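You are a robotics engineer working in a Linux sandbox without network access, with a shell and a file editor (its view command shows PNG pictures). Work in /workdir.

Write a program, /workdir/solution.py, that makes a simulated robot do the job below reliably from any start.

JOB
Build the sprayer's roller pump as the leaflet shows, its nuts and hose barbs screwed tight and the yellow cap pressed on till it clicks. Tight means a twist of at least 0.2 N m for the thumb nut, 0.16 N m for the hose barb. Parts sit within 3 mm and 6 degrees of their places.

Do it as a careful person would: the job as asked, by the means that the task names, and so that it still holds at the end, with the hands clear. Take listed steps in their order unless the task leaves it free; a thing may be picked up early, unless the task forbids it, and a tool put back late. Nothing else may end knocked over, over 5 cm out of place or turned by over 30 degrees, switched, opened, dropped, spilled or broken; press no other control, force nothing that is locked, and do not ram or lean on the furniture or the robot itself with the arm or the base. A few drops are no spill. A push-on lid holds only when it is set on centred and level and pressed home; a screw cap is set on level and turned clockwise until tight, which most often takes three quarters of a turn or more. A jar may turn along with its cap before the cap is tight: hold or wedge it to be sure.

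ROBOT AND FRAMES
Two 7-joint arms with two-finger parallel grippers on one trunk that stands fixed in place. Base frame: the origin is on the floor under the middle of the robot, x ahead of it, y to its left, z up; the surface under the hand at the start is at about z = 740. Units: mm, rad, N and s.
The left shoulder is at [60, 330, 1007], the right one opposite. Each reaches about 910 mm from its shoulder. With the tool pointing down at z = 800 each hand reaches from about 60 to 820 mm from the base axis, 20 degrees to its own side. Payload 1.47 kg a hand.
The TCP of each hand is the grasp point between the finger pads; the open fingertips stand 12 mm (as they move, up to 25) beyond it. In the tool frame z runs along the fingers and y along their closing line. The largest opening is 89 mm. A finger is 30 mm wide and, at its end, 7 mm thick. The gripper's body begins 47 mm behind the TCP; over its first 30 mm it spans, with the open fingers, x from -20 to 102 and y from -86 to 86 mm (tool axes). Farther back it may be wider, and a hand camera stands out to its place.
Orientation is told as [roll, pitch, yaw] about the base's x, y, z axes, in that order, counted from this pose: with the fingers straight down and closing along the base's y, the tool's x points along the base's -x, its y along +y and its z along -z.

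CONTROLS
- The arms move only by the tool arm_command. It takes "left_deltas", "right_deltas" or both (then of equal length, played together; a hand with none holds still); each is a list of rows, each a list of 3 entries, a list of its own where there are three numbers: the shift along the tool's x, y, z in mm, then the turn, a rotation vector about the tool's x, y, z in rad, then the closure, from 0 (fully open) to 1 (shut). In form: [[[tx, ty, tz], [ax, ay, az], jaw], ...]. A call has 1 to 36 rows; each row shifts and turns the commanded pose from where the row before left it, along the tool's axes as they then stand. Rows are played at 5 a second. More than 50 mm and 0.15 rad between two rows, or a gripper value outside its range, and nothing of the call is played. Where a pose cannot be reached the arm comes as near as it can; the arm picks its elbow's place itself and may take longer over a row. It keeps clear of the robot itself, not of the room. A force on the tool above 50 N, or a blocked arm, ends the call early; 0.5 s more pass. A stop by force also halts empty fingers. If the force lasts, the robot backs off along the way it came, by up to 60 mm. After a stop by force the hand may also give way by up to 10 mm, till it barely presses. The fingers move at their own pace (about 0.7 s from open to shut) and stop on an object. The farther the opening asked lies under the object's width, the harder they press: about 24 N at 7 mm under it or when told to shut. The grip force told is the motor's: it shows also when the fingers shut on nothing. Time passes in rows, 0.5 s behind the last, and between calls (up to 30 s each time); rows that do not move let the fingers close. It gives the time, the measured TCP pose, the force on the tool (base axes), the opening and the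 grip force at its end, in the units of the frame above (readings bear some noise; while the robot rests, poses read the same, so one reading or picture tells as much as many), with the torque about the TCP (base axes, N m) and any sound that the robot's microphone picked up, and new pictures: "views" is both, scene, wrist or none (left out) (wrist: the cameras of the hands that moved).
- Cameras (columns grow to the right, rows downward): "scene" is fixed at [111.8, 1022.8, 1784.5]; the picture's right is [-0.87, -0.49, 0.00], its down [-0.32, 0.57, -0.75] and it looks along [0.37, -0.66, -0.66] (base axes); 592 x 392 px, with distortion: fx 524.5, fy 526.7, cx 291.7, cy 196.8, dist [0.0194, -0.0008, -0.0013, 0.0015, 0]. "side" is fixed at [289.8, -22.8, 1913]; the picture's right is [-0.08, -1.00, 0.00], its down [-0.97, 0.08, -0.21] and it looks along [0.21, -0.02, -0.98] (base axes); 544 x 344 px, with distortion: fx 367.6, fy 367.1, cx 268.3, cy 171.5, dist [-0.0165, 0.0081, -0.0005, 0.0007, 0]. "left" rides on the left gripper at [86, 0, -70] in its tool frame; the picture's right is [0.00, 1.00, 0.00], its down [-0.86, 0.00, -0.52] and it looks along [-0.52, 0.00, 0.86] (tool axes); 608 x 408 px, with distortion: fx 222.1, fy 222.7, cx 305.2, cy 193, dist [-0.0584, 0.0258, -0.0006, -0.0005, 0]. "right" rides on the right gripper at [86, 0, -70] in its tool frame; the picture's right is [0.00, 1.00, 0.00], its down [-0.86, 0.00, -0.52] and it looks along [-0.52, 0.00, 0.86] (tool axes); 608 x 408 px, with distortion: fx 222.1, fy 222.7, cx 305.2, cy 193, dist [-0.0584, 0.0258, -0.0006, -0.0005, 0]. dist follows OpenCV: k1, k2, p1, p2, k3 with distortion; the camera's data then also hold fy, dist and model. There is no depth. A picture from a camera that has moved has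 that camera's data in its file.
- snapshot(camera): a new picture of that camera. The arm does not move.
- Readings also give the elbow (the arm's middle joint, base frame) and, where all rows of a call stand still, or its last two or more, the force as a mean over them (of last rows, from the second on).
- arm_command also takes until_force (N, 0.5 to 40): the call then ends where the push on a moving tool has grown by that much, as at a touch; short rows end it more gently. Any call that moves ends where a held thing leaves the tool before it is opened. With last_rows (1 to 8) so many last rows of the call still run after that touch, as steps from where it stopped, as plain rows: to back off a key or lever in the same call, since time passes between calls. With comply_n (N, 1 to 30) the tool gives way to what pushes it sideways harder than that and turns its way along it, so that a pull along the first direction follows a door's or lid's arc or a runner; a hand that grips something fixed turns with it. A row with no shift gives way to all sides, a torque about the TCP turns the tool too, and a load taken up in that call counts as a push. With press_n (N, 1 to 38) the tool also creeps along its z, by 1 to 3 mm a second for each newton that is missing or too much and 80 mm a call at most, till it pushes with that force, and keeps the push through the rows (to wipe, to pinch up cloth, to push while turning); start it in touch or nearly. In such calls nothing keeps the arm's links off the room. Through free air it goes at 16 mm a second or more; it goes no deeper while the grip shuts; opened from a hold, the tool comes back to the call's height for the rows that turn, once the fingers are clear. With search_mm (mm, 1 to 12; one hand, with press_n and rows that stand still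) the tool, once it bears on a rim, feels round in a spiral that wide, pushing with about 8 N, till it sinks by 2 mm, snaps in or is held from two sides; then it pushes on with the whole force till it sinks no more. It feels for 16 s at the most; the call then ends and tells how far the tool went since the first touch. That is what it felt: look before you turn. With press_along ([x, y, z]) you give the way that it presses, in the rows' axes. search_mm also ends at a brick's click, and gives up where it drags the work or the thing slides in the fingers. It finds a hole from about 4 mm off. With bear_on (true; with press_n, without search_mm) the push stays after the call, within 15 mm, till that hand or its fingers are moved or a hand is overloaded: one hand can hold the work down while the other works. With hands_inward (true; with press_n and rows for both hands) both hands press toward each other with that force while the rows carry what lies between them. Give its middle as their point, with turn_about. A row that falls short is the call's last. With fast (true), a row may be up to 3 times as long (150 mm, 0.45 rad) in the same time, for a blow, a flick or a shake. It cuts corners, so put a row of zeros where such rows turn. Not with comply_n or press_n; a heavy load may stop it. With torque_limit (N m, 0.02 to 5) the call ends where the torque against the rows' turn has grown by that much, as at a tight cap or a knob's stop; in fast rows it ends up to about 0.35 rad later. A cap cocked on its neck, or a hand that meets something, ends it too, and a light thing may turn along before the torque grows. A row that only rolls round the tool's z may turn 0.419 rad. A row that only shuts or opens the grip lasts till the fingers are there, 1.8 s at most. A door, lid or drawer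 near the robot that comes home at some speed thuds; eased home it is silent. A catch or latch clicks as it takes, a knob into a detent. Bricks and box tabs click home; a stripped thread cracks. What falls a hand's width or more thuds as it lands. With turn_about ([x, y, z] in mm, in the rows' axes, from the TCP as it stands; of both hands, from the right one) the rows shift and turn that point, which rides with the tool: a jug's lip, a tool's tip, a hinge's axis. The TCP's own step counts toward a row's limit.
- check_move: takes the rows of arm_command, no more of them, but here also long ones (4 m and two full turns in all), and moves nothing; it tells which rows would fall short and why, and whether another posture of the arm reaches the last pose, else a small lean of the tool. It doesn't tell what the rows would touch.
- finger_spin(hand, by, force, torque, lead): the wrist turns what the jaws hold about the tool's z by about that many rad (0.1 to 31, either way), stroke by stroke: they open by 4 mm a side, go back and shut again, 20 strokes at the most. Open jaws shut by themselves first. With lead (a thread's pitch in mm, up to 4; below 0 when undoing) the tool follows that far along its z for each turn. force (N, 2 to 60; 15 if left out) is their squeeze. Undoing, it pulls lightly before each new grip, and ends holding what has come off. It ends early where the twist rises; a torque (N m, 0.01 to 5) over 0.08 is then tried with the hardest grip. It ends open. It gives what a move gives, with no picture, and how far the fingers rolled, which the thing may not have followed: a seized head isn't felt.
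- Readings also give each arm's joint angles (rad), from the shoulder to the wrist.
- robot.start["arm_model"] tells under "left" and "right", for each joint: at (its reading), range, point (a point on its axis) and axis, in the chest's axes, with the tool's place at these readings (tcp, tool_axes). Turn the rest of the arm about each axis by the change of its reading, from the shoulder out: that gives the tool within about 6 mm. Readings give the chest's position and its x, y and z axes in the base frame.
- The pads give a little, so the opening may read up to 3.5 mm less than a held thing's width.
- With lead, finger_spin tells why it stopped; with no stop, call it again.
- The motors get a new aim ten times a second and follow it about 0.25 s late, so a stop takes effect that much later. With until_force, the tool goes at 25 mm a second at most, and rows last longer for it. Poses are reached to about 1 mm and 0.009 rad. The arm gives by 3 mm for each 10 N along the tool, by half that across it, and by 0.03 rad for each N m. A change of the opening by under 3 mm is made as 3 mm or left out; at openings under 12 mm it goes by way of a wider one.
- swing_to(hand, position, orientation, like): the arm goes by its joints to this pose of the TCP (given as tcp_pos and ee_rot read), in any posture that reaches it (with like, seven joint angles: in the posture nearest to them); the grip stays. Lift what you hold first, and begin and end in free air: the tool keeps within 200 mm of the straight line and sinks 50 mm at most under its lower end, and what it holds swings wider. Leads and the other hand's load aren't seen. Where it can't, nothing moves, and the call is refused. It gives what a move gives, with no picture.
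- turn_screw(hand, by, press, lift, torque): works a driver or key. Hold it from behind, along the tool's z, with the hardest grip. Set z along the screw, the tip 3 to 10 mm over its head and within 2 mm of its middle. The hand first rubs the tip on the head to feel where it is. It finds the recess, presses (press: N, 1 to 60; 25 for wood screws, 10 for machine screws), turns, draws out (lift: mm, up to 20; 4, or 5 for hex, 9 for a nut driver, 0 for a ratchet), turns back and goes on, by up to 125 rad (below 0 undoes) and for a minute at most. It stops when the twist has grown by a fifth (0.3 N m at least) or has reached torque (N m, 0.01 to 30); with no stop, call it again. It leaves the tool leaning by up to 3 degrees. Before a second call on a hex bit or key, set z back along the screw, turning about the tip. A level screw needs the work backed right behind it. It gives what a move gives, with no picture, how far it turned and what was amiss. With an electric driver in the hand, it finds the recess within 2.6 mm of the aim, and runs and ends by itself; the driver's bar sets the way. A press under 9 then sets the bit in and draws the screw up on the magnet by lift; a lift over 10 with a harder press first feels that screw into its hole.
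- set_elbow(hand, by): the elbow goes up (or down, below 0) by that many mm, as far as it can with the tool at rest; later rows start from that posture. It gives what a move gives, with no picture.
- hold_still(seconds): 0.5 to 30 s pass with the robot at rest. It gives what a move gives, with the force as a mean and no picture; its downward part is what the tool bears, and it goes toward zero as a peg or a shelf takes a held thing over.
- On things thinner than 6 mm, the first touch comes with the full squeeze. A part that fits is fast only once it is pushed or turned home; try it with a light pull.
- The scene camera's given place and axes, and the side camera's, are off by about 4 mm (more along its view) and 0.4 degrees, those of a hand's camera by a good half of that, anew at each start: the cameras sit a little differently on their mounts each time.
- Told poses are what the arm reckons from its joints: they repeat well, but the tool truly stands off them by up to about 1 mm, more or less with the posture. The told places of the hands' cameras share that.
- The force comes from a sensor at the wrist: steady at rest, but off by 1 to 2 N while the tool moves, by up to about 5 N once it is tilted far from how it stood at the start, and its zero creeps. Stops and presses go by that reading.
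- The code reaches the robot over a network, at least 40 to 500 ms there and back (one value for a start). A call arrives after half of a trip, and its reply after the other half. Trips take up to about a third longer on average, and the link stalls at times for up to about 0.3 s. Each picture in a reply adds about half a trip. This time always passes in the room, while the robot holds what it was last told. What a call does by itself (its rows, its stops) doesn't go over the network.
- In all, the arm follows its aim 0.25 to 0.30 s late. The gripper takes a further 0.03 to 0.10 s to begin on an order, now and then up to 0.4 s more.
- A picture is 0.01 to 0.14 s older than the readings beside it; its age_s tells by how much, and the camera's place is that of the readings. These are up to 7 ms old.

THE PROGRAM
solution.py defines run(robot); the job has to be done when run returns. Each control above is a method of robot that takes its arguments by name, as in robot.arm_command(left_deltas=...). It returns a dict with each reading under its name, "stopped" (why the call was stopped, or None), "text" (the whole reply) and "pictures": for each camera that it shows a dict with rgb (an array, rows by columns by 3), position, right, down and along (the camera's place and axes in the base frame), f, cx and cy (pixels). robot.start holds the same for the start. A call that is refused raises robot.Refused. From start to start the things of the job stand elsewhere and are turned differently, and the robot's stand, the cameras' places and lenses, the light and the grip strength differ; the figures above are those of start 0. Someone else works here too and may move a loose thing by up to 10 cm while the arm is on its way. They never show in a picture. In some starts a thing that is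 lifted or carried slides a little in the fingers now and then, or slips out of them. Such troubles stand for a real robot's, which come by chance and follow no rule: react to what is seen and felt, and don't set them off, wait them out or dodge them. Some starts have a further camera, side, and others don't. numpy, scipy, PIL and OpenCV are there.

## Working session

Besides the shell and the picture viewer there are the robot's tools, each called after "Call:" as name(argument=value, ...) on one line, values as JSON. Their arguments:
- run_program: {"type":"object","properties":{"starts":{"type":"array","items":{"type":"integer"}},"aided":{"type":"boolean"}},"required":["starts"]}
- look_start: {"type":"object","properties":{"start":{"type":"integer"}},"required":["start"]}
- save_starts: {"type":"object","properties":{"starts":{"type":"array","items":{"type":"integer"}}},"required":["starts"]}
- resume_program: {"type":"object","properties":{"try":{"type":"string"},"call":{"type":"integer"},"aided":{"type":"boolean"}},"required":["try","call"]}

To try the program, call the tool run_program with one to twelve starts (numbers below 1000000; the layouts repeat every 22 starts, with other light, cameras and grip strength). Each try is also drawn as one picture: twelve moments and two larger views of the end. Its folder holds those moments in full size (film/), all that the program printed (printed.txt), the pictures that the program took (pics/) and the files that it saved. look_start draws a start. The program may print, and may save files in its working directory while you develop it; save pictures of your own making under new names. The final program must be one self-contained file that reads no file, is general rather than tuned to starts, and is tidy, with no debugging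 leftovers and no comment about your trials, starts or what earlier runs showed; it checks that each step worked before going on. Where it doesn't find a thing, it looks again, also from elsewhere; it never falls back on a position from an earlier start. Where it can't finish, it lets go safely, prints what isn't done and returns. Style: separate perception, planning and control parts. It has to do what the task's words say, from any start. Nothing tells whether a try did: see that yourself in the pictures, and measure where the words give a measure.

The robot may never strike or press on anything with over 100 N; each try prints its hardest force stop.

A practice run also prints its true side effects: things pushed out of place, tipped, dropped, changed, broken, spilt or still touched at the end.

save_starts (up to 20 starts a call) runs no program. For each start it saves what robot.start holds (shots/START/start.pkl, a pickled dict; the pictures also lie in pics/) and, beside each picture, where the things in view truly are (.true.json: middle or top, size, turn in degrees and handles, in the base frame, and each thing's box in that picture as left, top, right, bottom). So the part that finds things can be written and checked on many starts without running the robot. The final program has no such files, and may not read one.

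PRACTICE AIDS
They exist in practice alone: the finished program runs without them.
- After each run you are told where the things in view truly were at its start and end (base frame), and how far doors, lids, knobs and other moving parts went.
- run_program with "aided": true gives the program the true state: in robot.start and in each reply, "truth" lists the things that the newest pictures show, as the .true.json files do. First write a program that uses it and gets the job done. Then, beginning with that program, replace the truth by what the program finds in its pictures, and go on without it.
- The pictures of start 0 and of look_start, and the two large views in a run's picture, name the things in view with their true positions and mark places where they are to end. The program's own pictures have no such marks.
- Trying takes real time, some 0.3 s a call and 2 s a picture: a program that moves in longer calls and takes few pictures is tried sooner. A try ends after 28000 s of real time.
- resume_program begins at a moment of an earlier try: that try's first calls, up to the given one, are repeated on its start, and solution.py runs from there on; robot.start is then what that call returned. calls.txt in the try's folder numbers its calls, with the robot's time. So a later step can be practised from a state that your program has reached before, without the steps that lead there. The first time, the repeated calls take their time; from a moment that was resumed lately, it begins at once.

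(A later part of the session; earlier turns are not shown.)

Call:
run_program(starts=[412,413,414,415,416,417,418,419,420,421,422,423])

```text
start 412: the program ran to its end; ended at 1419 s after 850 calls; force stops 0; side effects: none; picture: runs/066_start412/film.png
truly, at the start (base frame, mm): slotted rotor middle [716.0, 203.0, 795.0], turned -86.0 degrees; pump roller middle [684.0, -81.0, 762.0], turned 86.0 degrees; pump roller middle [605.0, -323.0, 762.0], turned 33.0 degrees; pump roller middle [355.0, -200.0, 762.0], turned -75.0 degrees; pump roller middle [724.0, -17.0, 762.0], turned -67.0 degrees; pump roller middle [644.0, -68.0, 762.0], turned 88.0 degrees; pump roller middle [711.0, 34.0, 762.0], turned 160.0 degrees; pump roller middle [461.0, -25.0, 762.0], turned -80.0 degrees; pump roller middle [732.0, -176.0, 762.0], turned -133.0 degrees; end plate middle [626.0, 559.0, 752.0], turned 133.0 degrees; shaft seal middle [725.0, 176.0, 744.0], turned 69.0 degrees; pump bearing middle [658.0, 373.0, 745.0], turned -160.0 degrees; thumb nut middle [417.0, 160.0, 751.0], turned -26.0 degrees; thumb nut middle [488.0, 185.0, 751.0], turned 109.0 degrees; thumb nut middle [396.0, -281.0, 751.0], turned -21.0 degrees; thumb nut middle [467.0, -70.0, 751.0], turned 116.0 degrees
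truly, at the end (base frame, mm): slotted rotor middle [600.0, 100.0, 808.0], turned -90.0 degrees; pump roller middle [577.0, 76.0, 792.0], turned 103.0 degrees; pump roller middle [567.0, 100.0, 792.0], turned 64.0 degrees; pump roller middle [623.0, 77.0, 792.0], turned -113.0 degrees; pump roller middle [600.0, 134.0, 792.0], turned 28.0 degrees; pump roller middle [577.0, 123.0, 792.0], turned -169.0 degrees; pump roller middle [633.0, 99.0, 792.0], turned -38.0 degrees; pump roller middle [600.0, 67.0, 792.0], turned -60.0 degrees; end plate middle [601.0, 99.0, 827.0], turned 90.0 degrees; shaft seal middle [600.0, 100.0, 827.0], turned -4.0 degrees; pump bearing middle [601.0, 100.0, 836.0], turned 166.0 degrees; thumb nut middle [641.0, 141.0, 834.0], turned -15.0 degrees; thumb nut middle [559.0, 141.0, 834.0], turned 90.0 degrees; thumb nut middle [641.0, 59.0, 834.0], turned 4.0 degrees; thumb nut middle [559.0, 59.0, 834.0], turned 96.0 degrees; hose barb middle [600.0, 0.0, 811.0], turned -95.0 degrees
The pump is built.

start 413: the program ran to its end; ended at 2228 s after 1184 calls; force stops 0; side effects: none; picture: runs/066_start413/film.png
truly, at the start (base frame, mm): slotted rotor middle [695.0, 317.0, 795.0], turned -76.0 degrees; pump roller middle [446.0, 134.0, 762.0], turned 107.0 degrees; pump roller middle [462.0, -31.0, 762.0], turned -174.0 degrees; pump roller middle [774.0, -34.0, 762.0], turned -93.0 degrees; pump roller middle [356.0, -136.0, 762.0], turned 97.0 degrees; pump roller middle [410.0, -205.0, 762.0], turned 82.0 degrees; pump roller middle [786.0, -154.0, 762.0], turned -22.0 degrees; pump roller middle [712.0, -13.0, 762.0], turned -99.0 degrees; pump roller middle [757.0, -211.0, 762.0], turned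 47.0 degrees; end plate middle [612.0, 602.0, 752.0], turned 102.0 degrees; shaft seal middle [503.0, 462.0, 744.0], turned -52.0 degrees; pump bearing middle [451.0, 213.0, 745.0], turned -127.0 degrees; thumb nut middle [412.0, 45.0, 751.0], turned 35.0 degrees; thumb nut middle [661.0, -290.0, 751.0], turned 160.0 degrees; thumb nut middle [738.0, 67.0, 751.0], turned 157.0 degrees; thumb nut middle [647.0, -51.0, 751.0], turned -179.0 degrees
truly, at the end (base frame, mm): slotted rotor middle [600.0, 100.0, 808.0], turned 3.0 degrees; pump roller middle [622.0, 124.0, 792.0], turned 171.0 degrees; pump roller middle [633.0, 101.0, 792.0], turned -144.0 degrees; pump roller middle [624.0, 78.0, 792.0], turned -123.0 degrees; pump roller middle [599.0, 133.0, 792.0], turned 126.0 degrees; pump roller middle [575.0, 124.0, 792.0], turned 32.0 degrees; pump roller middle [601.0, 67.0, 792.0], turned 38.0 degrees; pump roller middle [577.0, 76.0, 792.0], turned -28.0 degrees; pump roller middle [566.0, 99.0, 792.0], turned 65.0 degrees; end plate middle [601.0, 100.0, 827.0], turned 90.0 degrees; shaft seal middle [600.0, 100.0, 827.0], turned -55.0 degrees; pump bearing middle [600.0, 100.0, 836.0], turned -119.0 degrees; thumb nut middle [641.0, 141.0, 834.0], turned 59.0 degrees; thumb nut middle [559.0, 59.0, 834.0], turned -174.0 degrees; thumb nut middle [641.0, 59.0, 834.0], turned 155.0 degrees; thumb nut middle [559.0, 141.0, 834.0], turned -124.0 degrees
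Setback: the rotor is not where it was.
Setback: the left arm did not get there: stopped (left hand): the held thing left the tool; the commanded pose is now the measured one.
Setback: the rotor is not where it was.
Setback: the left arm did not get there: stopped in row 6 (left hand): the held thing left the tool; the commanded pose is now the measured one.
Setback: the left arm did not get there: stopped in row 6 (left hand): the held thing left the tool; the commanded pose is now the measured one.
Setback: the hose barb is not where it was.
The pump is built.

start 414: the program ran to its end; ended at 1861 s after 943 calls; force stops 0; side effects: none; picture: runs/066_start414/film.png
truly, at the start (base frame, mm): slotted rotor middle [662.0, 296.0, 795.0], turned 116.0 degrees; pump roller middle [718.0, -18.0, 762.0], turned 6.0 degrees; pump roller middle [446.0, 12.0, 762.0], turned -148.0 degrees; pump roller middle [489.0, -32.0, 762.0], turned 91.0 degrees; pump roller middle [412.0, -136.0, 762.0], turned 147.0 degrees; pump roller middle [466.0, -107.0, 762.0], turned -129.0 degrees; pump roller middle [759.0, -200.0, 762.0], turned 107.0 degrees; pump roller middle [669.0, -452.0, 762.0], turned 118.0 degrees; pump roller middle [459.0, -194.0, 762.0], turned 45.0 degrees; end plate middle [409.0, 454.0, 752.0], turned -79.0 degrees; shaft seal middle [482.0, 75.0, 744.0], turned 82.0 degrees; pump bearing middle [423.0, 189.0, 745.0], turned 14.0 degrees; thumb nut middle [732.0, 123.0, 751.0], turned -137.0 degrees; thumb nut middle [743.0, -98.0, 751.0], turned -163.0 degrees; thumb nut middle [415.0, -51.0, 751.0], turned 93.0 degrees; thumb nut middle [376.0, -217.0, 751.0], turned -139.0 degrees
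truly, at the end (base frame, mm): slotted rotor middle [600.0, 0.0, 808.0], turned 91.0 degrees; pump roller middle [623.0, -23.0, 792.0], turned 3.0 degrees; pump roller middle [633.0, 0.0, 792.0], turned -128.0 degrees; pump roller middle [623.0, 23.0, 792.0], turned 129.0 degrees; pump roller middle [601.0, 33.0, 792.0], turned 149.0 degrees; pump roller middle [576.0, 24.0, 792.0], turned -111.0 degrees; pump roller middle [601.0, -33.0, 792.0], turned 5.0 degrees; pump roller middle [577.0, -24.0, 792.0], turned 165.0 degrees; pump roller middle [566.0, 0.0, 792.0], turned 79.0 degrees; end plate middle [601.0, -1.0, 827.0], turned 180.0 degrees; shaft seal middle [600.0, -1.0, 827.0], turned 98.0 degrees; pump bearing middle [601.0, 0.0, 836.0], turned -15.0 degrees; thumb nut middle [559.0, -41.0, 834.0], turned -127.0 degrees; thumb nut middle [641.0, -41.0, 834.0], turned -170.0 degrees; thumb nut middle [641.0, 41.0, 834.0], turned 102.0 degrees; thumb nut middle [559.0, 41.0, 834.0], turned -113.0 degrees
Setback: the left arm did not get there: stopped in row 4 (left hand): the held thing left the tool; the commanded pose is now the measured one.
Setback: the left arm did not get there: stopped in row 5 (left hand): the held thing left the tool; the commanded pose is now the measured one.
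The pump is built.

start 415: the program ran to its end; ended at 1359 s after 815 calls; force stops 0; side effects: none; picture: runs/066_start415/film.png
truly, at the start (base frame, mm): slotted rotor middle [508.0, 212.0, 795.0], turned 138.0 degrees; pump roller middle [521.0, 81.0, 762.0], turned -55.0 degrees; pump roller middle [509.0, -73.0, 762.0], turned 166.0 degrees; pump roller middle [790.0, 8.0, 762.0], turned -89.0 degrees; pump roller middle [535.0, -307.0, 762.0], turned -100.0 degrees; pump roller middle [520.0, -163.0, 762.0], turned 179.0 degrees; pump roller middle [728.0, -168.0, 762.0], turned 168.0 degrees; pump roller middle [510.0, -21.0, 762.0], turned -150.0 degrees; pump roller middle [703.0, -387.0, 762.0], turned -171.0 degrees; end plate middle [573.0, 458.0, 752.0], turned -148.0 degrees; shaft seal middle [845.0, 390.0, 744.0], turned 62.0 degrees; pump bearing middle [716.0, 342.0, 745.0], turned -61.0 degrees; thumb nut middle [766.0, -225.0, 751.0], turned 30.0 degrees; thumb nut middle [441.0, -226.0, 751.0], turned 109.0 degrees; thumb nut middle [759.0, -293.0, 751.0], turned -10.0 degrees; thumb nut middle [408.0, -135.0, 751.0], turned 31.0 degrees
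truly, at the end (base frame, mm): slotted rotor middle [650.0, 50.0, 808.0], turned 136.0 degrees; pump roller middle [650.0, 83.0, 792.0], turned 155.0 degrees; pump roller middle [674.0, 27.0, 792.0], turned -117.0 degrees; pump roller middle [616.0, 50.0, 792.0], turned -83.0 degrees; pump roller middle [627.0, 73.0, 792.0], turned -166.0 degrees; pump roller middle [651.0, 17.0, 792.0], turned -159.0 degrees; pump roller middle [674.0, 73.0, 792.0], turned -52.0 degrees; pump roller middle [628.0, 26.0, 792.0], turned -139.0 degrees; end plate middle [651.0, 50.0, 827.0], turned 180.0 degrees; shaft seal middle [651.0, 50.0, 827.0], turned 3.0 degrees; pump bearing middle [651.0, 50.0, 836.0], turned -92.0 degrees; thumb nut middle [691.0, 9.0, 834.0], turned 53.0 degrees; thumb nut middle [609.0, 91.0, 834.0], turned 132.0 degrees; thumb nut middle [609.0, 9.0, 834.0], turned 15.0 degrees; thumb nut middle [691.0, 91.0, 834.0], turned 58.0 degrees; hose barb middle [650.0, -50.0, 811.0], turned -64.0 degrees
The pump is built.

start 416: the program ran to its end; ended at 1800 s after 898 calls; force stops 0; side effects: none; picture: runs/066_start416/film.png
truly, at the start (base frame, mm): slotted rotor middle [457.0, 214.0, 795.0], turned 82.0 degrees; pump roller middle [782.0, -43.0, 762.0], turned -110.0 degrees; pump roller middle [816.0, -122.0, 762.0], turned -2.0 degrees; pump roller middle [502.0, -220.0, 762.0], turned 94.0 degrees; pump roller middle [445.0, -197.0, 762.0], turned -97.0 degrees; pump roller middle [772.0, -146.0, 762.0], turned -69.0 degrees; pump roller middle [411.0, 76.0, 762.0], turned -10.0 degrees; pump roller middle [496.0, 56.0, 762.0], turned 99.0 degrees; pump roller middle [724.0, -69.0, 762.0], turned 19.0 degrees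; end plate middle [423.0, 604.0, 752.0], turned -143.0 degrees; shaft seal middle [840.0, 534.0, 744.0], turned 57.0 degrees; pump bearing middle [677.0, 593.0, 745.0], turned 65.0 degrees; thumb nut middle [691.0, 217.0, 751.0], turned 107.0 degrees; thumb nut middle [642.0, -177.0, 751.0], turned -112.0 degrees; thumb nut middle [745.0, 246.0, 751.0], turned -129.0 degrees; thumb nut middle [651.0, 3.0, 751.0], turned 154.0 degrees
truly, at the end (base frame, mm): slotted rotor middle [600.0, 200.0, 808.0], turned 90.0 degrees; pump roller middle [634.0, 200.0, 792.0], turned -77.0 degrees; pump roller middle [601.0, 167.0, 792.0], turned -19.0 degrees; pump roller middle [567.0, 200.0, 792.0], turned 127.0 degrees; pump roller middle [577.0, 223.0, 792.0], turned -88.0 degrees; pump roller middle [578.0, 176.0, 792.0], turned 43.0 degrees; pump roller middle [625.0, 223.0, 792.0], turned 46.0 degrees; pump roller middle [601.0, 233.0, 792.0], turned 86.0 degrees; pump roller middle [624.0, 177.0, 792.0], turned 71.0 degrees; end plate middle [601.0, 200.0, 827.0], turned 180.0 degrees; shaft seal middle [601.0, 200.0, 827.0], turned 108.0 degrees; pump bearing middle [601.0, 199.0, 836.0], turned 23.0 degrees; thumb nut middle [641.0, 159.0, 834.0], turned 130.0 degrees; thumb nut middle [559.0, 159.0, 834.0], turned -58.0 degrees; thumb nut middle [559.0, 241.0, 834.0], turned -166.0 degrees; thumb nut middle [641.0, 241.0, 834.0], turned 166.0 degrees
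The pump is built.

start 417: the program ran to its end; ended at 1571 s after 954 calls; force stops 0; side effects: none; picture: runs/066_start417/film.png
truly, at the start (base frame, mm): slotted rotor middle [753.0, 396.0, 795.0], turned -90.0 degrees; pump roller middle [844.0, -348.0, 762.0], turned 25.0 degrees; pump roller middle [675.0, -227.0, 762.0], turned 33.0 degrees; pump roller middle [742.0, -192.0, 762.0], turned -136.0 degrees; pump roller middle [364.0, -192.0, 762.0], turned 3.0 degrees; pump roller middle [468.0, -204.0, 762.0], turned -10.0 degrees; pump roller middle [440.0, -356.0, 762.0], turned 170.0 degrees; pump roller middle [715.0, -127.0, 762.0], turned -57.0 degrees; pump roller middle [770.0, -409.0, 762.0], turned -158.0 degrees; end plate middle [536.0, 424.0, 752.0], turned -51.0 degrees; shaft seal middle [748.0, -72.0, 744.0], turned 21.0 degrees; pump bearing middle [726.0, 121.0, 745.0], turned -170.0 degrees; thumb nut middle [820.0, -232.0, 751.0], turned -54.0 degrees; thumb nut middle [747.0, 22.0, 751.0], turned 6.0 degrees; thumb nut middle [473.0, -48.0, 751.0], turned 167.0 degrees; thumb nut middle [749.0, -265.0, 751.0], turned 159.0 degrees
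truly, at the end (base frame, mm): slotted rotor middle [600.0, 0.0, 808.0], turned -134.0 degrees; pump roller middle [601.0, -33.0, 792.0], turned 85.0 degrees; pump roller middle [599.0, 34.0, 792.0], turned 79.0 degrees; pump roller middle [567.0, 0.0, 792.0], turned -96.0 degrees; pump roller middle [623.0, -23.0, 792.0], turned 33.0 degrees; pump roller middle [634.0, 0.0, 792.0], turned 3.0 degrees; pump roller middle [623.0, 23.0, 792.0], turned -159.0 degrees; pump roller middle [578.0, 22.0, 792.0], turned -99.0 degrees; pump roller middle [577.0, -24.0, 792.0], turned -128.0 degrees; end plate middle [601.0, 0.0, 827.0], turned -90.0 degrees; shaft seal middle [601.0, 0.0, 827.0], turned 19.0 degrees; pump bearing middle [601.0, 0.0, 836.0], turned 173.0 degrees; thumb nut middle [559.0, -41.0, 834.0], turned 34.0 degrees; thumb nut middle [641.0, -41.0, 834.0], turned 1.0 degrees; thumb nut middle [641.0, 41.0, 834.0], turned -62.0 degrees; thumb nut middle [559.0, 41.0, 834.0], turned 171.0 degrees
Setback: the right arm did not get there: stopped in row 3 (right hand): the held thing left the tool; the commanded pose is now the measured one.
Setback: the right arm did not get there: stopped in row 1 (right hand): the held thing left the tool; the commanded pose is now the measured one.
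The pump is built.

start 418: the program ran to its end; ended at 1547 s after 912 calls; force stops 0; side effects: none; picture: runs/066_start418/film.png
truly, at the start (base frame, mm): slotted rotor middle [764.0, 334.0, 795.0], turned -160.0 degrees; pump roller middle [766.0, -271.0, 762.0], turned 100.0 degrees; pump roller middle [391.0, 24.0, 762.0], turned 70.0 degrees; pump roller middle [747.0, -327.0, 762.0], turned 88.0 degrees; pump roller middle [728.0, -378.0, 762.0], turned 104.0 degrees; pump roller middle [503.0, -284.0, 749.0], turned -82.0 degrees; pump roller middle [750.0, 21.0, 762.0], turned -135.0 degrees; pump roller middle [461.0, -340.0, 762.0], turned 64.0 degrees; pump roller middle [407.0, -143.0, 762.0], turned -173.0 degrees; end plate middle [582.0, 442.0, 752.0], turned -137.0 degrees; shaft seal middle [677.0, 303.0, 744.0], turned -121.0 degrees; pump bearing middle [664.0, 230.0, 745.0], turned -25.0 degrees; thumb nut middle [671.0, -230.0, 751.0], turned -23.0 degrees; thumb nut middle [608.0, -427.0, 751.0], turned 79.0 degrees; thumb nut middle [469.0, -132.0, 751.0], turned 97.0 degrees; thumb nut middle [837.0, -335.0, 751.0], turned -83.0 degrees
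truly, at the end (base frame, mm): slotted rotor middle [600.0, 0.0, 808.0], turned -179.0 degrees; pump roller middle [578.0, -23.0, 792.0], turned 146.0 degrees; pump roller middle [634.0, 0.0, 792.0], turned 87.0 degrees; pump roller middle [568.0, -1.0, 792.0], turned 121.0 degrees; pump roller middle [577.0, 23.0, 792.0], turned 171.0 degrees; pump roller middle [623.0, -23.0, 792.0], turned -63.0 degrees; pump roller middle [601.0, -33.0, 792.0], turned -160.0 degrees; pump roller middle [600.0, 33.0, 792.0], turned 124.0 degrees; pump roller middle [623.0, 23.0, 792.0], turned -83.0 degrees; end plate middle [601.0, 0.0, 827.0], turned 180.0 degrees; shaft seal middle [600.0, 0.0, 827.0], turned -151.0 degrees; pump bearing middle [601.0, 0.0, 836.0], turned -43.0 degrees; thumb nut middle [559.0, -41.0, 834.0], turned 2.0 degrees; thumb nut middle [559.0, 41.0, 834.0], turned 99.0 degrees; thumb nut middle [641.0, 41.0, 834.0], turned 106.0 degrees; thumb nut middle [641.0, -41.0, 834.0], turned -58.0 degrees
Setback: the fingers missed the thumb nut.
The pump is built.

start 419: the program ran to its end; ended at 1344 s after 801 calls; force stops 0; side effects: none; picture: runs/066_start419/film.png
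truly, at the start (base frame, mm): slotted rotor middle [726.0, 123.0, 795.0], turned -98.0 degrees; pump roller middle [388.0, 45.0, 762.0], turned 23.0 degrees; pump roller middle [465.0, -301.0, 762.0], turned -54.0 degrees; pump roller middle [442.0, -37.0, 762.0], turned -46.0 degrees; pump roller middle [738.0, -176.0, 762.0], turned 15.0 degrees; pump roller middle [467.0, 5.0, 762.0], turned 58.0 degrees; pump roller middle [675.0, -223.0, 762.0], turned 102.0 degrees; pump roller middle [352.0, -16.0, 762.0], turned -25.0 degrees; pump roller middle [417.0, -151.0, 762.0], turned 38.0 degrees; end plate middle [613.0, 466.0, 752.0], turned 66.0 degrees; shaft seal middle [474.0, 114.0, 744.0], turned 65.0 degrees; pump bearing middle [721.0, 324.0, 745.0], turned 177.0 degrees; thumb nut middle [748.0, 265.0, 751.0], turned 43.0 degrees; thumb nut middle [422.0, -239.0, 751.0], turned 135.0 degrees; thumb nut middle [754.0, -7.0, 751.0], turned -147.0 degrees; thumb nut middle [684.0, -149.0, 751.0], turned -8.0 degrees
truly, at the end (base frame, mm): slotted rotor middle [600.0, 100.0, 808.0], turned -89.0 degrees; pump roller middle [623.0, 123.0, 792.0], turned 101.0 degrees; pump roller middle [601.0, 67.0, 792.0], turned 2.0 degrees; pump roller middle [567.0, 100.0, 792.0], turned -32.0 degrees; pump roller middle [634.0, 100.0, 792.0], turned 20.0 degrees; pump roller middle [577.0, 123.0, 792.0], turned 140.0 degrees; pump roller middle [624.0, 77.0, 792.0], turned 54.0 degrees; pump roller middle [600.0, 134.0, 792.0], turned -40.0 degrees; pump roller middle [576.0, 75.0, 792.0], turned 132.0 degrees; end plate middle [600.0, 100.0, 827.0], turned 0.0 degrees; shaft seal middle [600.0, 100.0, 827.0], turned -58.0 degrees; pump bearing middle [600.0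, 100.0, 836.0], turned 151.0 degrees; thumb nut middle [559.0, 141.0, 834.0], turned -22.0 degrees; thumb nut middle [641.0, 141.0, 834.0], turned 178.0 degrees; thumb nut middle [641.0, 59.0, 834.0], turned -140.0 degrees; thumb nut middle [559.0, 59.0, 834.0], turned 4.0 degrees
The pump is built.

start 420: the program ran to its end; ended at 1536 s after 946 calls; force stops 0; side effects: none; picture: runs/066_start420/film.png
truly, at the start (base frame, mm): slotted rotor middle [700.0, 205.0, 795.0], turned -78.0 degrees; pump roller middle [483.0, 38.0, 762.0], turned 95.0 degrees; pump roller middle [426.0, -331.0, 762.0], turned -58.0 degrees; pump roller middle [771.0, -225.0, 762.0], turned -70.0 degrees; pump roller middle [764.0, -175.0, 762.0], turned 13.0 degrees; pump roller middle [817.0, -198.0, 762.0], turned -168.0 degrees; pump roller middle [719.0, -41.0, 762.0], turned 45.0 degrees; pump roller middle [501.0, -30.0, 762.0], turned 50.0 degrees; pump roller middle [672.0, -76.0, 762.0], turned 63.0 degrees; end plate middle [379.0, 414.0, 752.0], turned -157.0 degrees; shaft seal middle [685.0, 323.0, 744.0], turned -137.0 degrees; pump bearing middle [591.0, 449.0, 745.0], turned -114.0 degrees; thumb nut middle [421.0, 116.0, 751.0], turned -128.0 degrees; thumb nut middle [369.0, -94.0, 751.0], turned -160.0 degrees; thumb nut middle [600.0, -331.0, 751.0], turned -8.0 degrees; thumb nut middle [724.0, 83.0, 751.0], turned 140.0 degrees
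truly, at the end (base frame, mm): slotted rotor middle [600.0, 100.0, 808.0], turned -76.0 degrees; pump roller middle [633.0, 108.0, 792.0], turned 95.0 degrees; pump roller middle [571.0, 117.0, 792.0], turned -86.0 degrees; pump roller middle [583.0, 71.0, 792.0], turned -27.0 degrees; pump roller middle [608.0, 68.0, 792.0], turned 66.0 degrees; pump roller middle [591.0, 133.0, 792.0], turned -113.0 degrees; pump roller middle [629.0, 83.0, 792.0], turned -18.0 degrees; pump roller middle [618.0, 130.0, 792.0], turned 131.0 degrees; pump roller middle [568.0, 92.0, 792.0], turned 67.0 degrees; end plate middle [601.0, 100.0, 827.0], turned 180.0 degrees; shaft seal middle [600.0, 100.0, 827.0], turned -179.0 degrees; pump bearing middle [600.0, 100.0, 836.0], turned -179.0 degrees; thumb nut middle [641.0, 59.0, 834.0], turned -146.0 degrees; thumb nut middle [559.0, 141.0, 834.0], turned -152.0 degrees; thumb nut middle [559.0, 59.0, 834.0], turned 34.0 degrees; thumb nut middle [641.0, 141.0, 834.0], turned 152.0 degrees
Setback: the end plate does not go in.
The pump is built.

start 421: the program ran to its end; ended at 1978 s after 1009 calls; force stops 0; side effects: none; picture: runs/066_start421/film.png
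truly, at the start (base frame, mm): slotted rotor middle [429.0, 292.0, 792.0], turned -167.0 degrees; pump roller middle [657.0, -178.0, 762.0], turned 48.0 degrees; pump roller middle [709.0, -231.0, 762.0], turned -75.0 degrees; pump roller middle [414.0, -67.0, 762.0], turned -100.0 degrees; pump roller middle [632.0, -301.0, 762.0], turned 96.0 degrees; pump roller middle [474.0, -191.0, 762.0], turned 129.0 degrees; pump roller middle [433.0, -300.0, 762.0], turned -5.0 degrees; pump roller middle [883.0, -169.0, 762.0], turned 3.0 degrees; pump roller middle [734.0, 4.0, 762.0], turned 45.0 degrees; end plate middle [654.0, 487.0, 752.0], turned -153.0 degrees; shaft seal middle [675.0, 242.0, 744.0], turned 23.0 degrees; pump bearing middle [532.0, 275.0, 745.0], turned -84.0 degrees; thumb nut middle [652.0, -252.0, 751.0], turned -61.0 degrees; thumb nut middle [383.0, -194.0, 751.0], turned -34.0 degrees; thumb nut middle [744.0, -292.0, 751.0], turned 25.0 degrees; thumb nut middle [737.0, -171.0, 751.0], turned -177.0 degrees
truly, at the end (base frame, mm): slotted rotor middle [600.0, 50.0, 808.0], turned -123.0 degrees; pump roller middle [593.0, 84.0, 792.0], turned 90.0 degrees; pump roller middle [572.0, 68.0, 792.0], turned -115.0 degrees; pump roller middle [607.0, 17.0, 792.0], turned -115.0 degrees; pump roller middle [619.0, 78.0, 792.0], turned 133.0 degrees; pump roller middle [628.0, 31.0, 792.0], turned 139.0 degrees; pump roller middle [632.0, 56.0, 792.0], turned 20.0 degrees; pump roller middle [581.0, 22.0, 792.0], turned 81.0 degrees; pump roller middle [567.0, 44.0, 792.0], turned 42.0 degrees; end plate middle [600.0, 50.0, 827.0], turned 90.0 degrees; shaft seal middle [600.0, 50.0, 827.0], turned -56.0 degrees; pump bearing middle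 [600.0, 50.0, 836.0], turned -148.0 degrees; thumb nut middle [559.0, 91.0, 834.0], turned -36.0 degrees; thumb nut middle [641.0, 91.0, 834.0], turned -8.0 degrees; thumb nut middle [559.0, 9.0, 834.0], turned 53.0 degrees; thumb nut middle [641.0, 9.0, 834.0], turned -148.0 degrees
Setback: the left arm did not get there: stopped in row 5 (left hand): the held thing left the tool; the commanded pose is now the measured one.
Setback: the rotor is not where it was.
Setback: the right arm did not get there: stopped in row 4 (right hand): the held thing left the tool; the commanded pose is now the measured one.
The pump is built.

start 422: the program ran to its end; ended at 1637 s after 971 calls; force stops 0; side effects: none; picture: runs/066_start422/film.png
truly, at the start (base frame, mm): slotted rotor middle [454.0, 77.0, 795.0], turned -22.0 degrees; pump roller middle [697.0, -206.0, 762.0], turned 97.0 degrees; pump roller middle [454.0, -204.0, 762.0], turned -78.0 degrees; pump roller middle [729.0, -280.0, 762.0], turned 67.0 degrees; pump roller middle [450.0, -65.0, 762.0], turned -66.0 degrees; pump roller middle [521.0, -120.0, 762.0], turned 17.0 degrees; pump roller middle [756.0, -173.0, 762.0], turned 147.0 degrees; pump roller middle [477.0, -359.0, 762.0], turned -16.0 degrees; pump roller middle [522.0, -256.0, 762.0], turned 127.0 degrees; end plate middle [521.0, 393.0, 752.0], turned -55.0 degrees; shaft seal middle [862.0, 350.0, 744.0], turned -99.0 degrees; pump bearing middle [771.0, 296.0, 745.0], turned 76.0 degrees; thumb nut middle [593.0, -454.0, 751.0], turned 91.0 degrees; thumb nut middle [762.0, -429.0, 751.0], turned -63.0 degrees; thumb nut middle [406.0, -286.0, 751.0], turned -156.0 degrees; thumb nut middle [773.0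, 39.0, 751.0], turned 31.0 degrees
truly, at the end (base frame, mm): slotted rotor middle [650.0, 0.0, 808.0], turned 0.0 degrees; pump roller middle [627.0, -23.0, 792.0], turned 107.0 degrees; pump roller middle [673.0, 23.0, 792.0], turned -78.0 degrees; pump roller middle [651.0, -33.0, 792.0], turned 137.0 degrees; pump roller middle [684.0, 0.0, 792.0], turned 103.0 degrees; pump roller middle [618.0, 1.0, 792.0], turned 33.0 degrees; pump roller middle [674.0, -23.0, 792.0], turned -152.0 degrees; pump roller middle [651.0, 32.0, 792.0], turned 50.0 degrees; pump roller middle [627.0, 23.0, 792.0], turned 95.0 degrees; end plate middle [651.0, 0.0, 827.0], turned -90.0 degrees; shaft seal middle [651.0, 0.0, 827.0], turned -161.0 degrees; pump bearing middle [650.0, 0.0, 836.0], turned 44.0 degrees; thumb nut middle [609.0, 41.0, 834.0], turned 132.0 degrees; thumb nut middle [609.0, -41.0, 834.0], turned -23.0 degrees; thumb nut middle [691.0, 41.0, 834.0], turned -129.0 degrees; thumb nut middle [691.0, -41.0, 834.0], turned -20.0 degrees
Setback: the left arm did not get there: stopped in row 4 (left hand): the held thing left the tool; the commanded pose is now the measured one.
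Setback: the right arm did not get there: stopped in row 5 (right hand): the held thing left the tool; the commanded pose is now the measured one.
The pump is built.

start 423: the program ran to its end; ended at 1947 s after 952 calls; force stops 0; side effects: none; picture: runs/066_start423/film.png
truly, at the start (base frame, mm): slotted rotor middle [653.0, 356.0, 792.0], turned 26.0 degrees; pump roller middle [728.0, -15.0, 762.0], turned 168.0 degrees; pump roller middle [644.0, -215.0, 762.0], turned -131.0 degrees; pump roller middle [444.0, 87.0, 762.0], turned 51.0 degrees; pump roller middle [424.0, -153.0, 762.0], turned -25.0 degrees; pump roller middle [482.0, -248.0, 762.0], turned 4.0 degrees; pump roller middle [663.0, -61.0, 762.0], turned -106.0 degrees; pump roller middle [711.0, 157.0, 762.0], turned 21.0 degrees; pump roller middle [647.0, -131.0, 762.0], turned 47.0 degrees; end plate middle [615.0, 554.0, 752.0], turned 59.0 degrees; shaft seal middle [367.0, 237.0, 744.0], turned 64.0 degrees; pump bearing middle [733.0, 299.0, 745.0], turned -23.0 degrees; thumb nut middle [314.0, -26.0, 751.0], turned -34.0 degrees; thumb nut middle [413.0, -7.0, 751.0], turned -82.0 degrees; thumb nut middle [823.0, -225.0, 751.0], turned -18.0 degrees; thumb nut middle [767.0, -303.0, 751.0], turned 163.0 degrees
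truly, at the end (base frame, mm): slotted rotor middle [600.0, 100.0, 808.0], turned 47.0 degrees; pump roller middle [622.0, 123.0, 792.0], turned -125.0 degrees; pump roller middle [576.0, 123.0, 792.0], turned -158.0 degrees; pump roller middle [577.0, 75.0, 792.0], turned 134.0 degrees; pump roller middle [602.0, 68.0, 792.0], turned -34.0 degrees; pump roller middle [634.0, 101.0, 792.0], turned 24.0 degrees; pump roller middle [599.0, 134.0, 792.0], turned -106.0 degrees; pump roller middle [625.0, 77.0, 792.0], turned -59.0 degrees; pump roller middle [567.0, 99.0, 792.0], turned 54.0 degrees; end plate middle [601.0, 100.0, 827.0], turned 90.0 degrees; pump bearing middle [600.0, 100.0, 836.0], turned -29.0 degrees; thumb nut middle [559.0, 141.0, 834.0], turned -59.0 degrees; thumb nut middle [559.0, 59.0, 834.0], turned -89.0 degrees; thumb nut middle [641.0, 141.0, 834.0], turned 52.0 degrees; thumb nut middle [641.0, 59.0, 834.0], turned -172.0 degrees; hose barb middle [600.0, 200.0, 811.0], turned 115.0 degrees
Setback: the rotor is not where it was.
Setback: the left arm did not get there: stopped in row 3 (left hand): the held thing left the tool; the commanded pose is now the measured one.
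The pump is built.
```

```bash
cd /workdir; cat /tmp/ends.py; python /tmp/ends.py 066; ls runs/066_start412 | head; ls runs/066_start412/film | head -20
```

```text
import sys,glob,cv2,numpy as np,json
tiles=[]
for d in sorted(glob.glob(f'/workdir/runs/{sys.argv[1]}_start*')):
    last=sorted(glob.glob(d+'/film/*.png'))[-1]; im=cv2.imread(last)
    hsv=cv2.cvtColor(im,cv2.COLOR_BGR2HSV)
    pics=sorted(glob.glob(d+'/pics/*t.png'),key=lambda f:int(f.split('/')[-1].split('_')[0]))
    h=cv2.imread(pics[-1])[60:340,130:480]
    s=im.shape[1]/592
    c=cv2.resize(im[int(120*s):int(290*s),int(210*s):int(380*s)],(280,280),interpolation=cv2.INTER_CUBIC)
    t=np.hstack([c,h]); cv2.putText(t,d.split('start')[-1],(5,22),0,0.8,(0,255,255),2); tiles.append(t)
for k in range(0,len(tiles),6):
    T=tiles[k:k+6]
    if len(T)%2: T.append(np.zeros_like(T[0]))
    cv2.imwrite(f'/tmp/ends{k//6}.png',np.vstack([np.hstack(T[i:i+2]) for i in range(0,len(T),2)]))
print(im.shape)
(400, 640, 3)
calls.txt
film
film.png
pics
printed.txt
solution.py
00_0s.png
01_36s.png
02_120s.png
03_170s.png
04_239s.png
05_331s.png
06_507s.png
07_704s.png
08_870s.png
09_1021s.png
10_1257s.png
11_1419s.png
```

View /tmp/ends0.png

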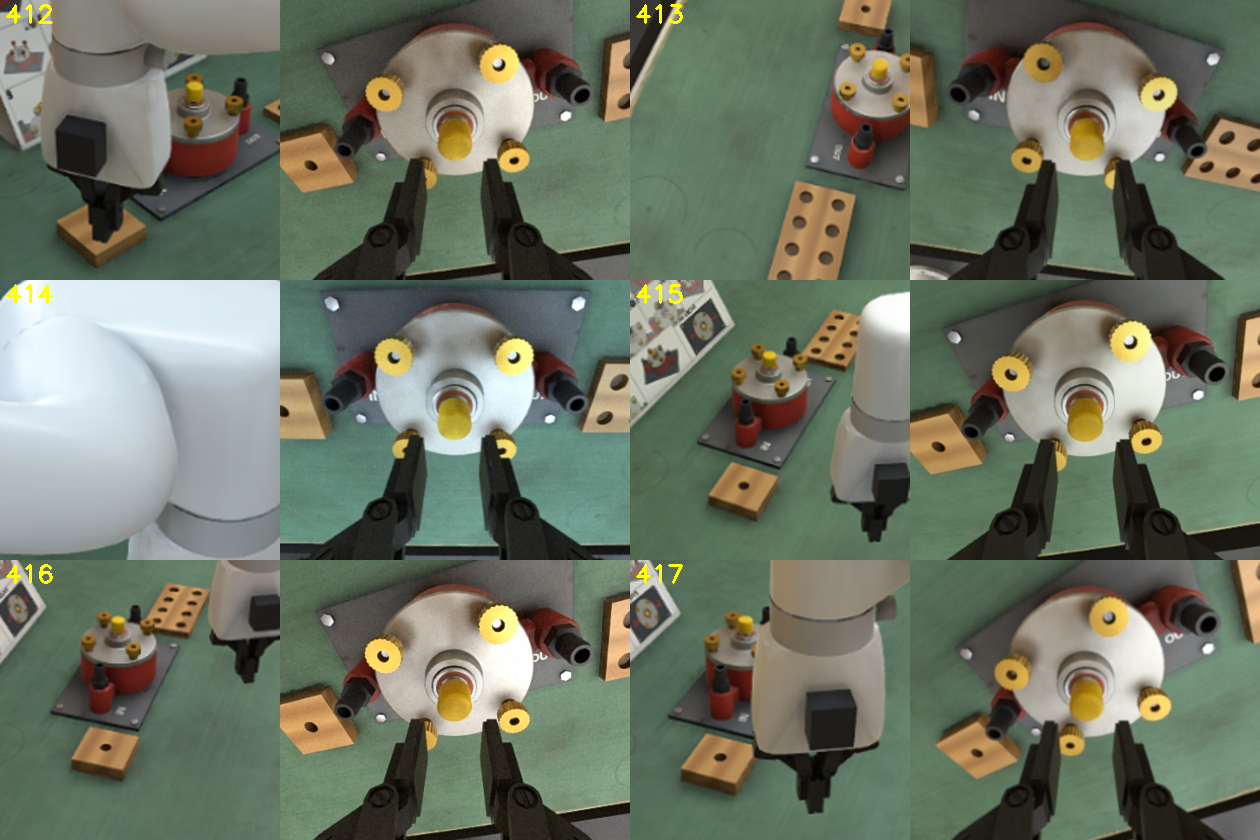

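View /tmp/ends1.png

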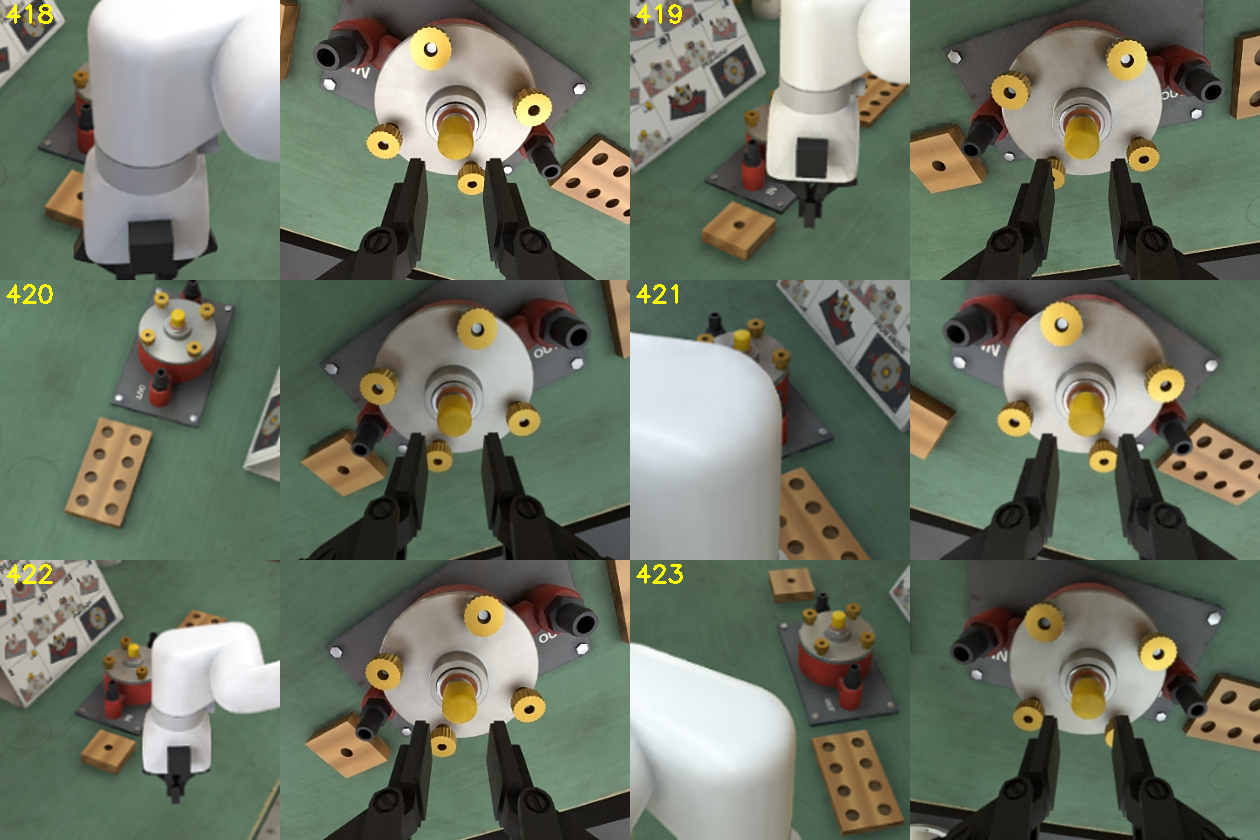

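```bash
cd /workdir; head -c 1500 runs/066_start412/calls.txt; echo; tail -n 60 runs/066_start412/calls.txt | cut -c1-220; ls runs/066_start412/pics | wc -l; ls runs/066_start412/pics | grep png | tr '\n' ' ' | cut -c1-3500
```

```text
1 2.3 s swing_to
2 7.2 s swing_to
3 7.2 s snapshot
4 9.2 s swing_to
5 9.2 s snapshot
6 11.0 s swing_to
7 11.1 s snapshot
8 12.8 s swing_to
9 12.8 s snapshot
10 14.3 s swing_to
11 14.3 s snapshot
12 16.1 s swing_to
13 16.2 s snapshot
14 18.7 s swing_to
15 18.8 s snapshot
16 21.4 s swing_to
17 21.4 s snapshot
18 24.0 s swing_to
19 24.1 s snapshot
20 26.7 s swing_to
21 26.8 s snapshot
22 30.8 s swing_to
23 33.2 s swing_to
24 36.4 s swing_to
25 36.5 s snapshot
26 38.9 s swing_to
27 38.9 s snapshot
28 40.6 s swing_to
29 40.7 s snapshot
30 42.2 s swing_to
31 42.3 s snapshot
32 44.6 s swing_to
33 44.7 s snapshot
34 46.3 s swing_to
35 46.3 s snapshot
36 51.0 s swing_to
37 51.1 s snapshot
38 53.7 s swing_to
39 53.8 s snapshot
40 56.4 s swing_to
41 56.5 s snapshot
42 59.1 s swing_to
43 59.1 s snapshot
44 93.0 s swing_to
45 94.4 s arm_command
46 94.4 s snapshot
47 95.5 s arm_command
48 97.9 s arm_command
49 99.1 s arm_command
50 100.7 s arm_command
51 102.4 s arm_command
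52 103.8 s swing_to
53 104.8 s arm_command
54 104.9 s snapshot
55 106.2 s arm_command
56 106.3 s snapshot
57 107.4 s arm_command
58 112.0 s arm_command
59 113.4 s arm_command
60 115.2 s arm_command
61 115.3 s snapshot
62 116.3 s arm_command
63 117.3 s arm_command
64 119.5 s arm_command
65 120.9 s arm_command
66 123.0 s swing_to
67 124.4 s arm_command
68 124.5 s snapshot
69 125.7 s arm_command
70 127.5 s arm_command
71 129.1 s arm_command
72 130.4 s arm_command
73 132.6 s arm_command
74 133.8 s swing_to
75 135.0 s arm_co
791 1322.1 s arm_command
792 1323.6 s arm_command
793 1324.5 s arm_command
794 1327.8 s arm_command
795 1328.7 s arm_command
796 1331.9 s arm_command
797 1332.9 s arm_command
798 1333.9 s arm_command
799 1337.1 s arm_command
800 1338.1 s arm_command
801 1345.4 s arm_command
802 1346.8 s arm_command
803 1347.8 s arm_command
804 1351.0 s arm_command
805 1352.6 s arm_command
806 1359.8 s arm_command
807 1361.2 s arm_command
808 1362.2 s arm_command
809 1365.3 s arm_command
810 1366.5 s arm_command
811 1367.6 s arm_command
812 1368.6 s arm_command
813 1369.6 s arm_command
814 1370.7 s arm_command
815 1371.9 s arm_command
816 1372.8 s arm_command
817 1373.6 s arm_command
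818 1374.4 s arm_command
819 1375.4 s arm_command
820 1377.0 s arm_command
821 1377.1 s snapshot
822 1378.1 s arm_command
823 1379.1 s arm_command
824 1381.3 s arm_command
825 1382.7 s arm_command
826 1386.0 s swing_to
827 1387.0 s arm_command
828 1388.2 s arm_command
829 1388.2 s snapshot
830 1389.5 s arm_command
831 1391.3 s arm_command
832 1392.8 s arm_command
833 1394.4 s arm_command
834 1395.7 s arm_command
835 1397.7 s swing_to
836 1397.8 s snapshot
837 1399.9 s arm_command
838 1400.0 s snapshot
839 1401.2 s arm_command
840 1403.8 s arm_command
841 1405.3 s arm_command
842 1406.9 s arm_command
843 1406.9 s snapshot
844 1408.2 s arm_command
845 1409.2 s arm_command
846 1411.3 s arm_command
847 1412.9 s arm_command
848 1414.5 s arm_command
849 1415.9 s arm_command
850 1418.7 s swing_to
258
000_left.png 000_right.png 000_scene.png 000_side.png 004_right.png 006_right.png 008_right.png 011_right.png 013_right.png 015_right.png 018_right.png 020_right.png 023_right.png 025_right.png 031_left.png 033_left.png 035_left.png 038_left.png 040_left.png 042_left.png 045_left.png 047_left.png 050_left.png 052_left.png 056_left.png 066_left.png 068_left.png 074_left.png 082_left.png 092_left.png 094_left.png 100_left.png 110_left.png 119_left.png 121_left.png 127_left.png 137_left.png 146_left.png 148_left.png 154_left.png 164_left.png 173_left.png 175_left.png 181_left.png 191_right.png 198_right.png 201_right.png 206_right.png 216_right.png 223_right.png 225_right.png 231_right.png 241_right.png 248_right.png 250_right.png 256_right.png 265_right.png 280_right.png 287_right.png 289_right.png 294_right.png 304_right.png 306_right.png 308_right.png 310_right.png 316_left.png 323_left.png 325_left.png 331_left.png 340_left.png 348_left.png 350_left.png 402_left.png 411_left.png 418_left.png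 420_left.png 477_left.png 486_left.png 493_left.png 495_left.png 546_left.png 554_left.png 561_left.png 563_left.png 615_left.png 622_left.png 624_left.png 626_left.png 628_left.png 630_left.png 632_left.png 635_left.png 637_left.png 639_left.png 641_left.png 644_right.png 646_right.png 648_right.png 650_right.png 652_right.png 654_right.png 656_right.png 658_right.png 660_right.png 662_right.png 669_left.png 676_left.png 678_left.png 683_left.png 692_left.png 699_left.png 701_left.png 707_left.png 716_left.png 731_left.png 749_right.png 765_right.png 774_right.png 776_right.png 808_right.png 820_left.png 835_left.png 843_left.png 845_left.png 879_left.png 887_left.png 895_left.png 897_left.png 902_left.png 
```

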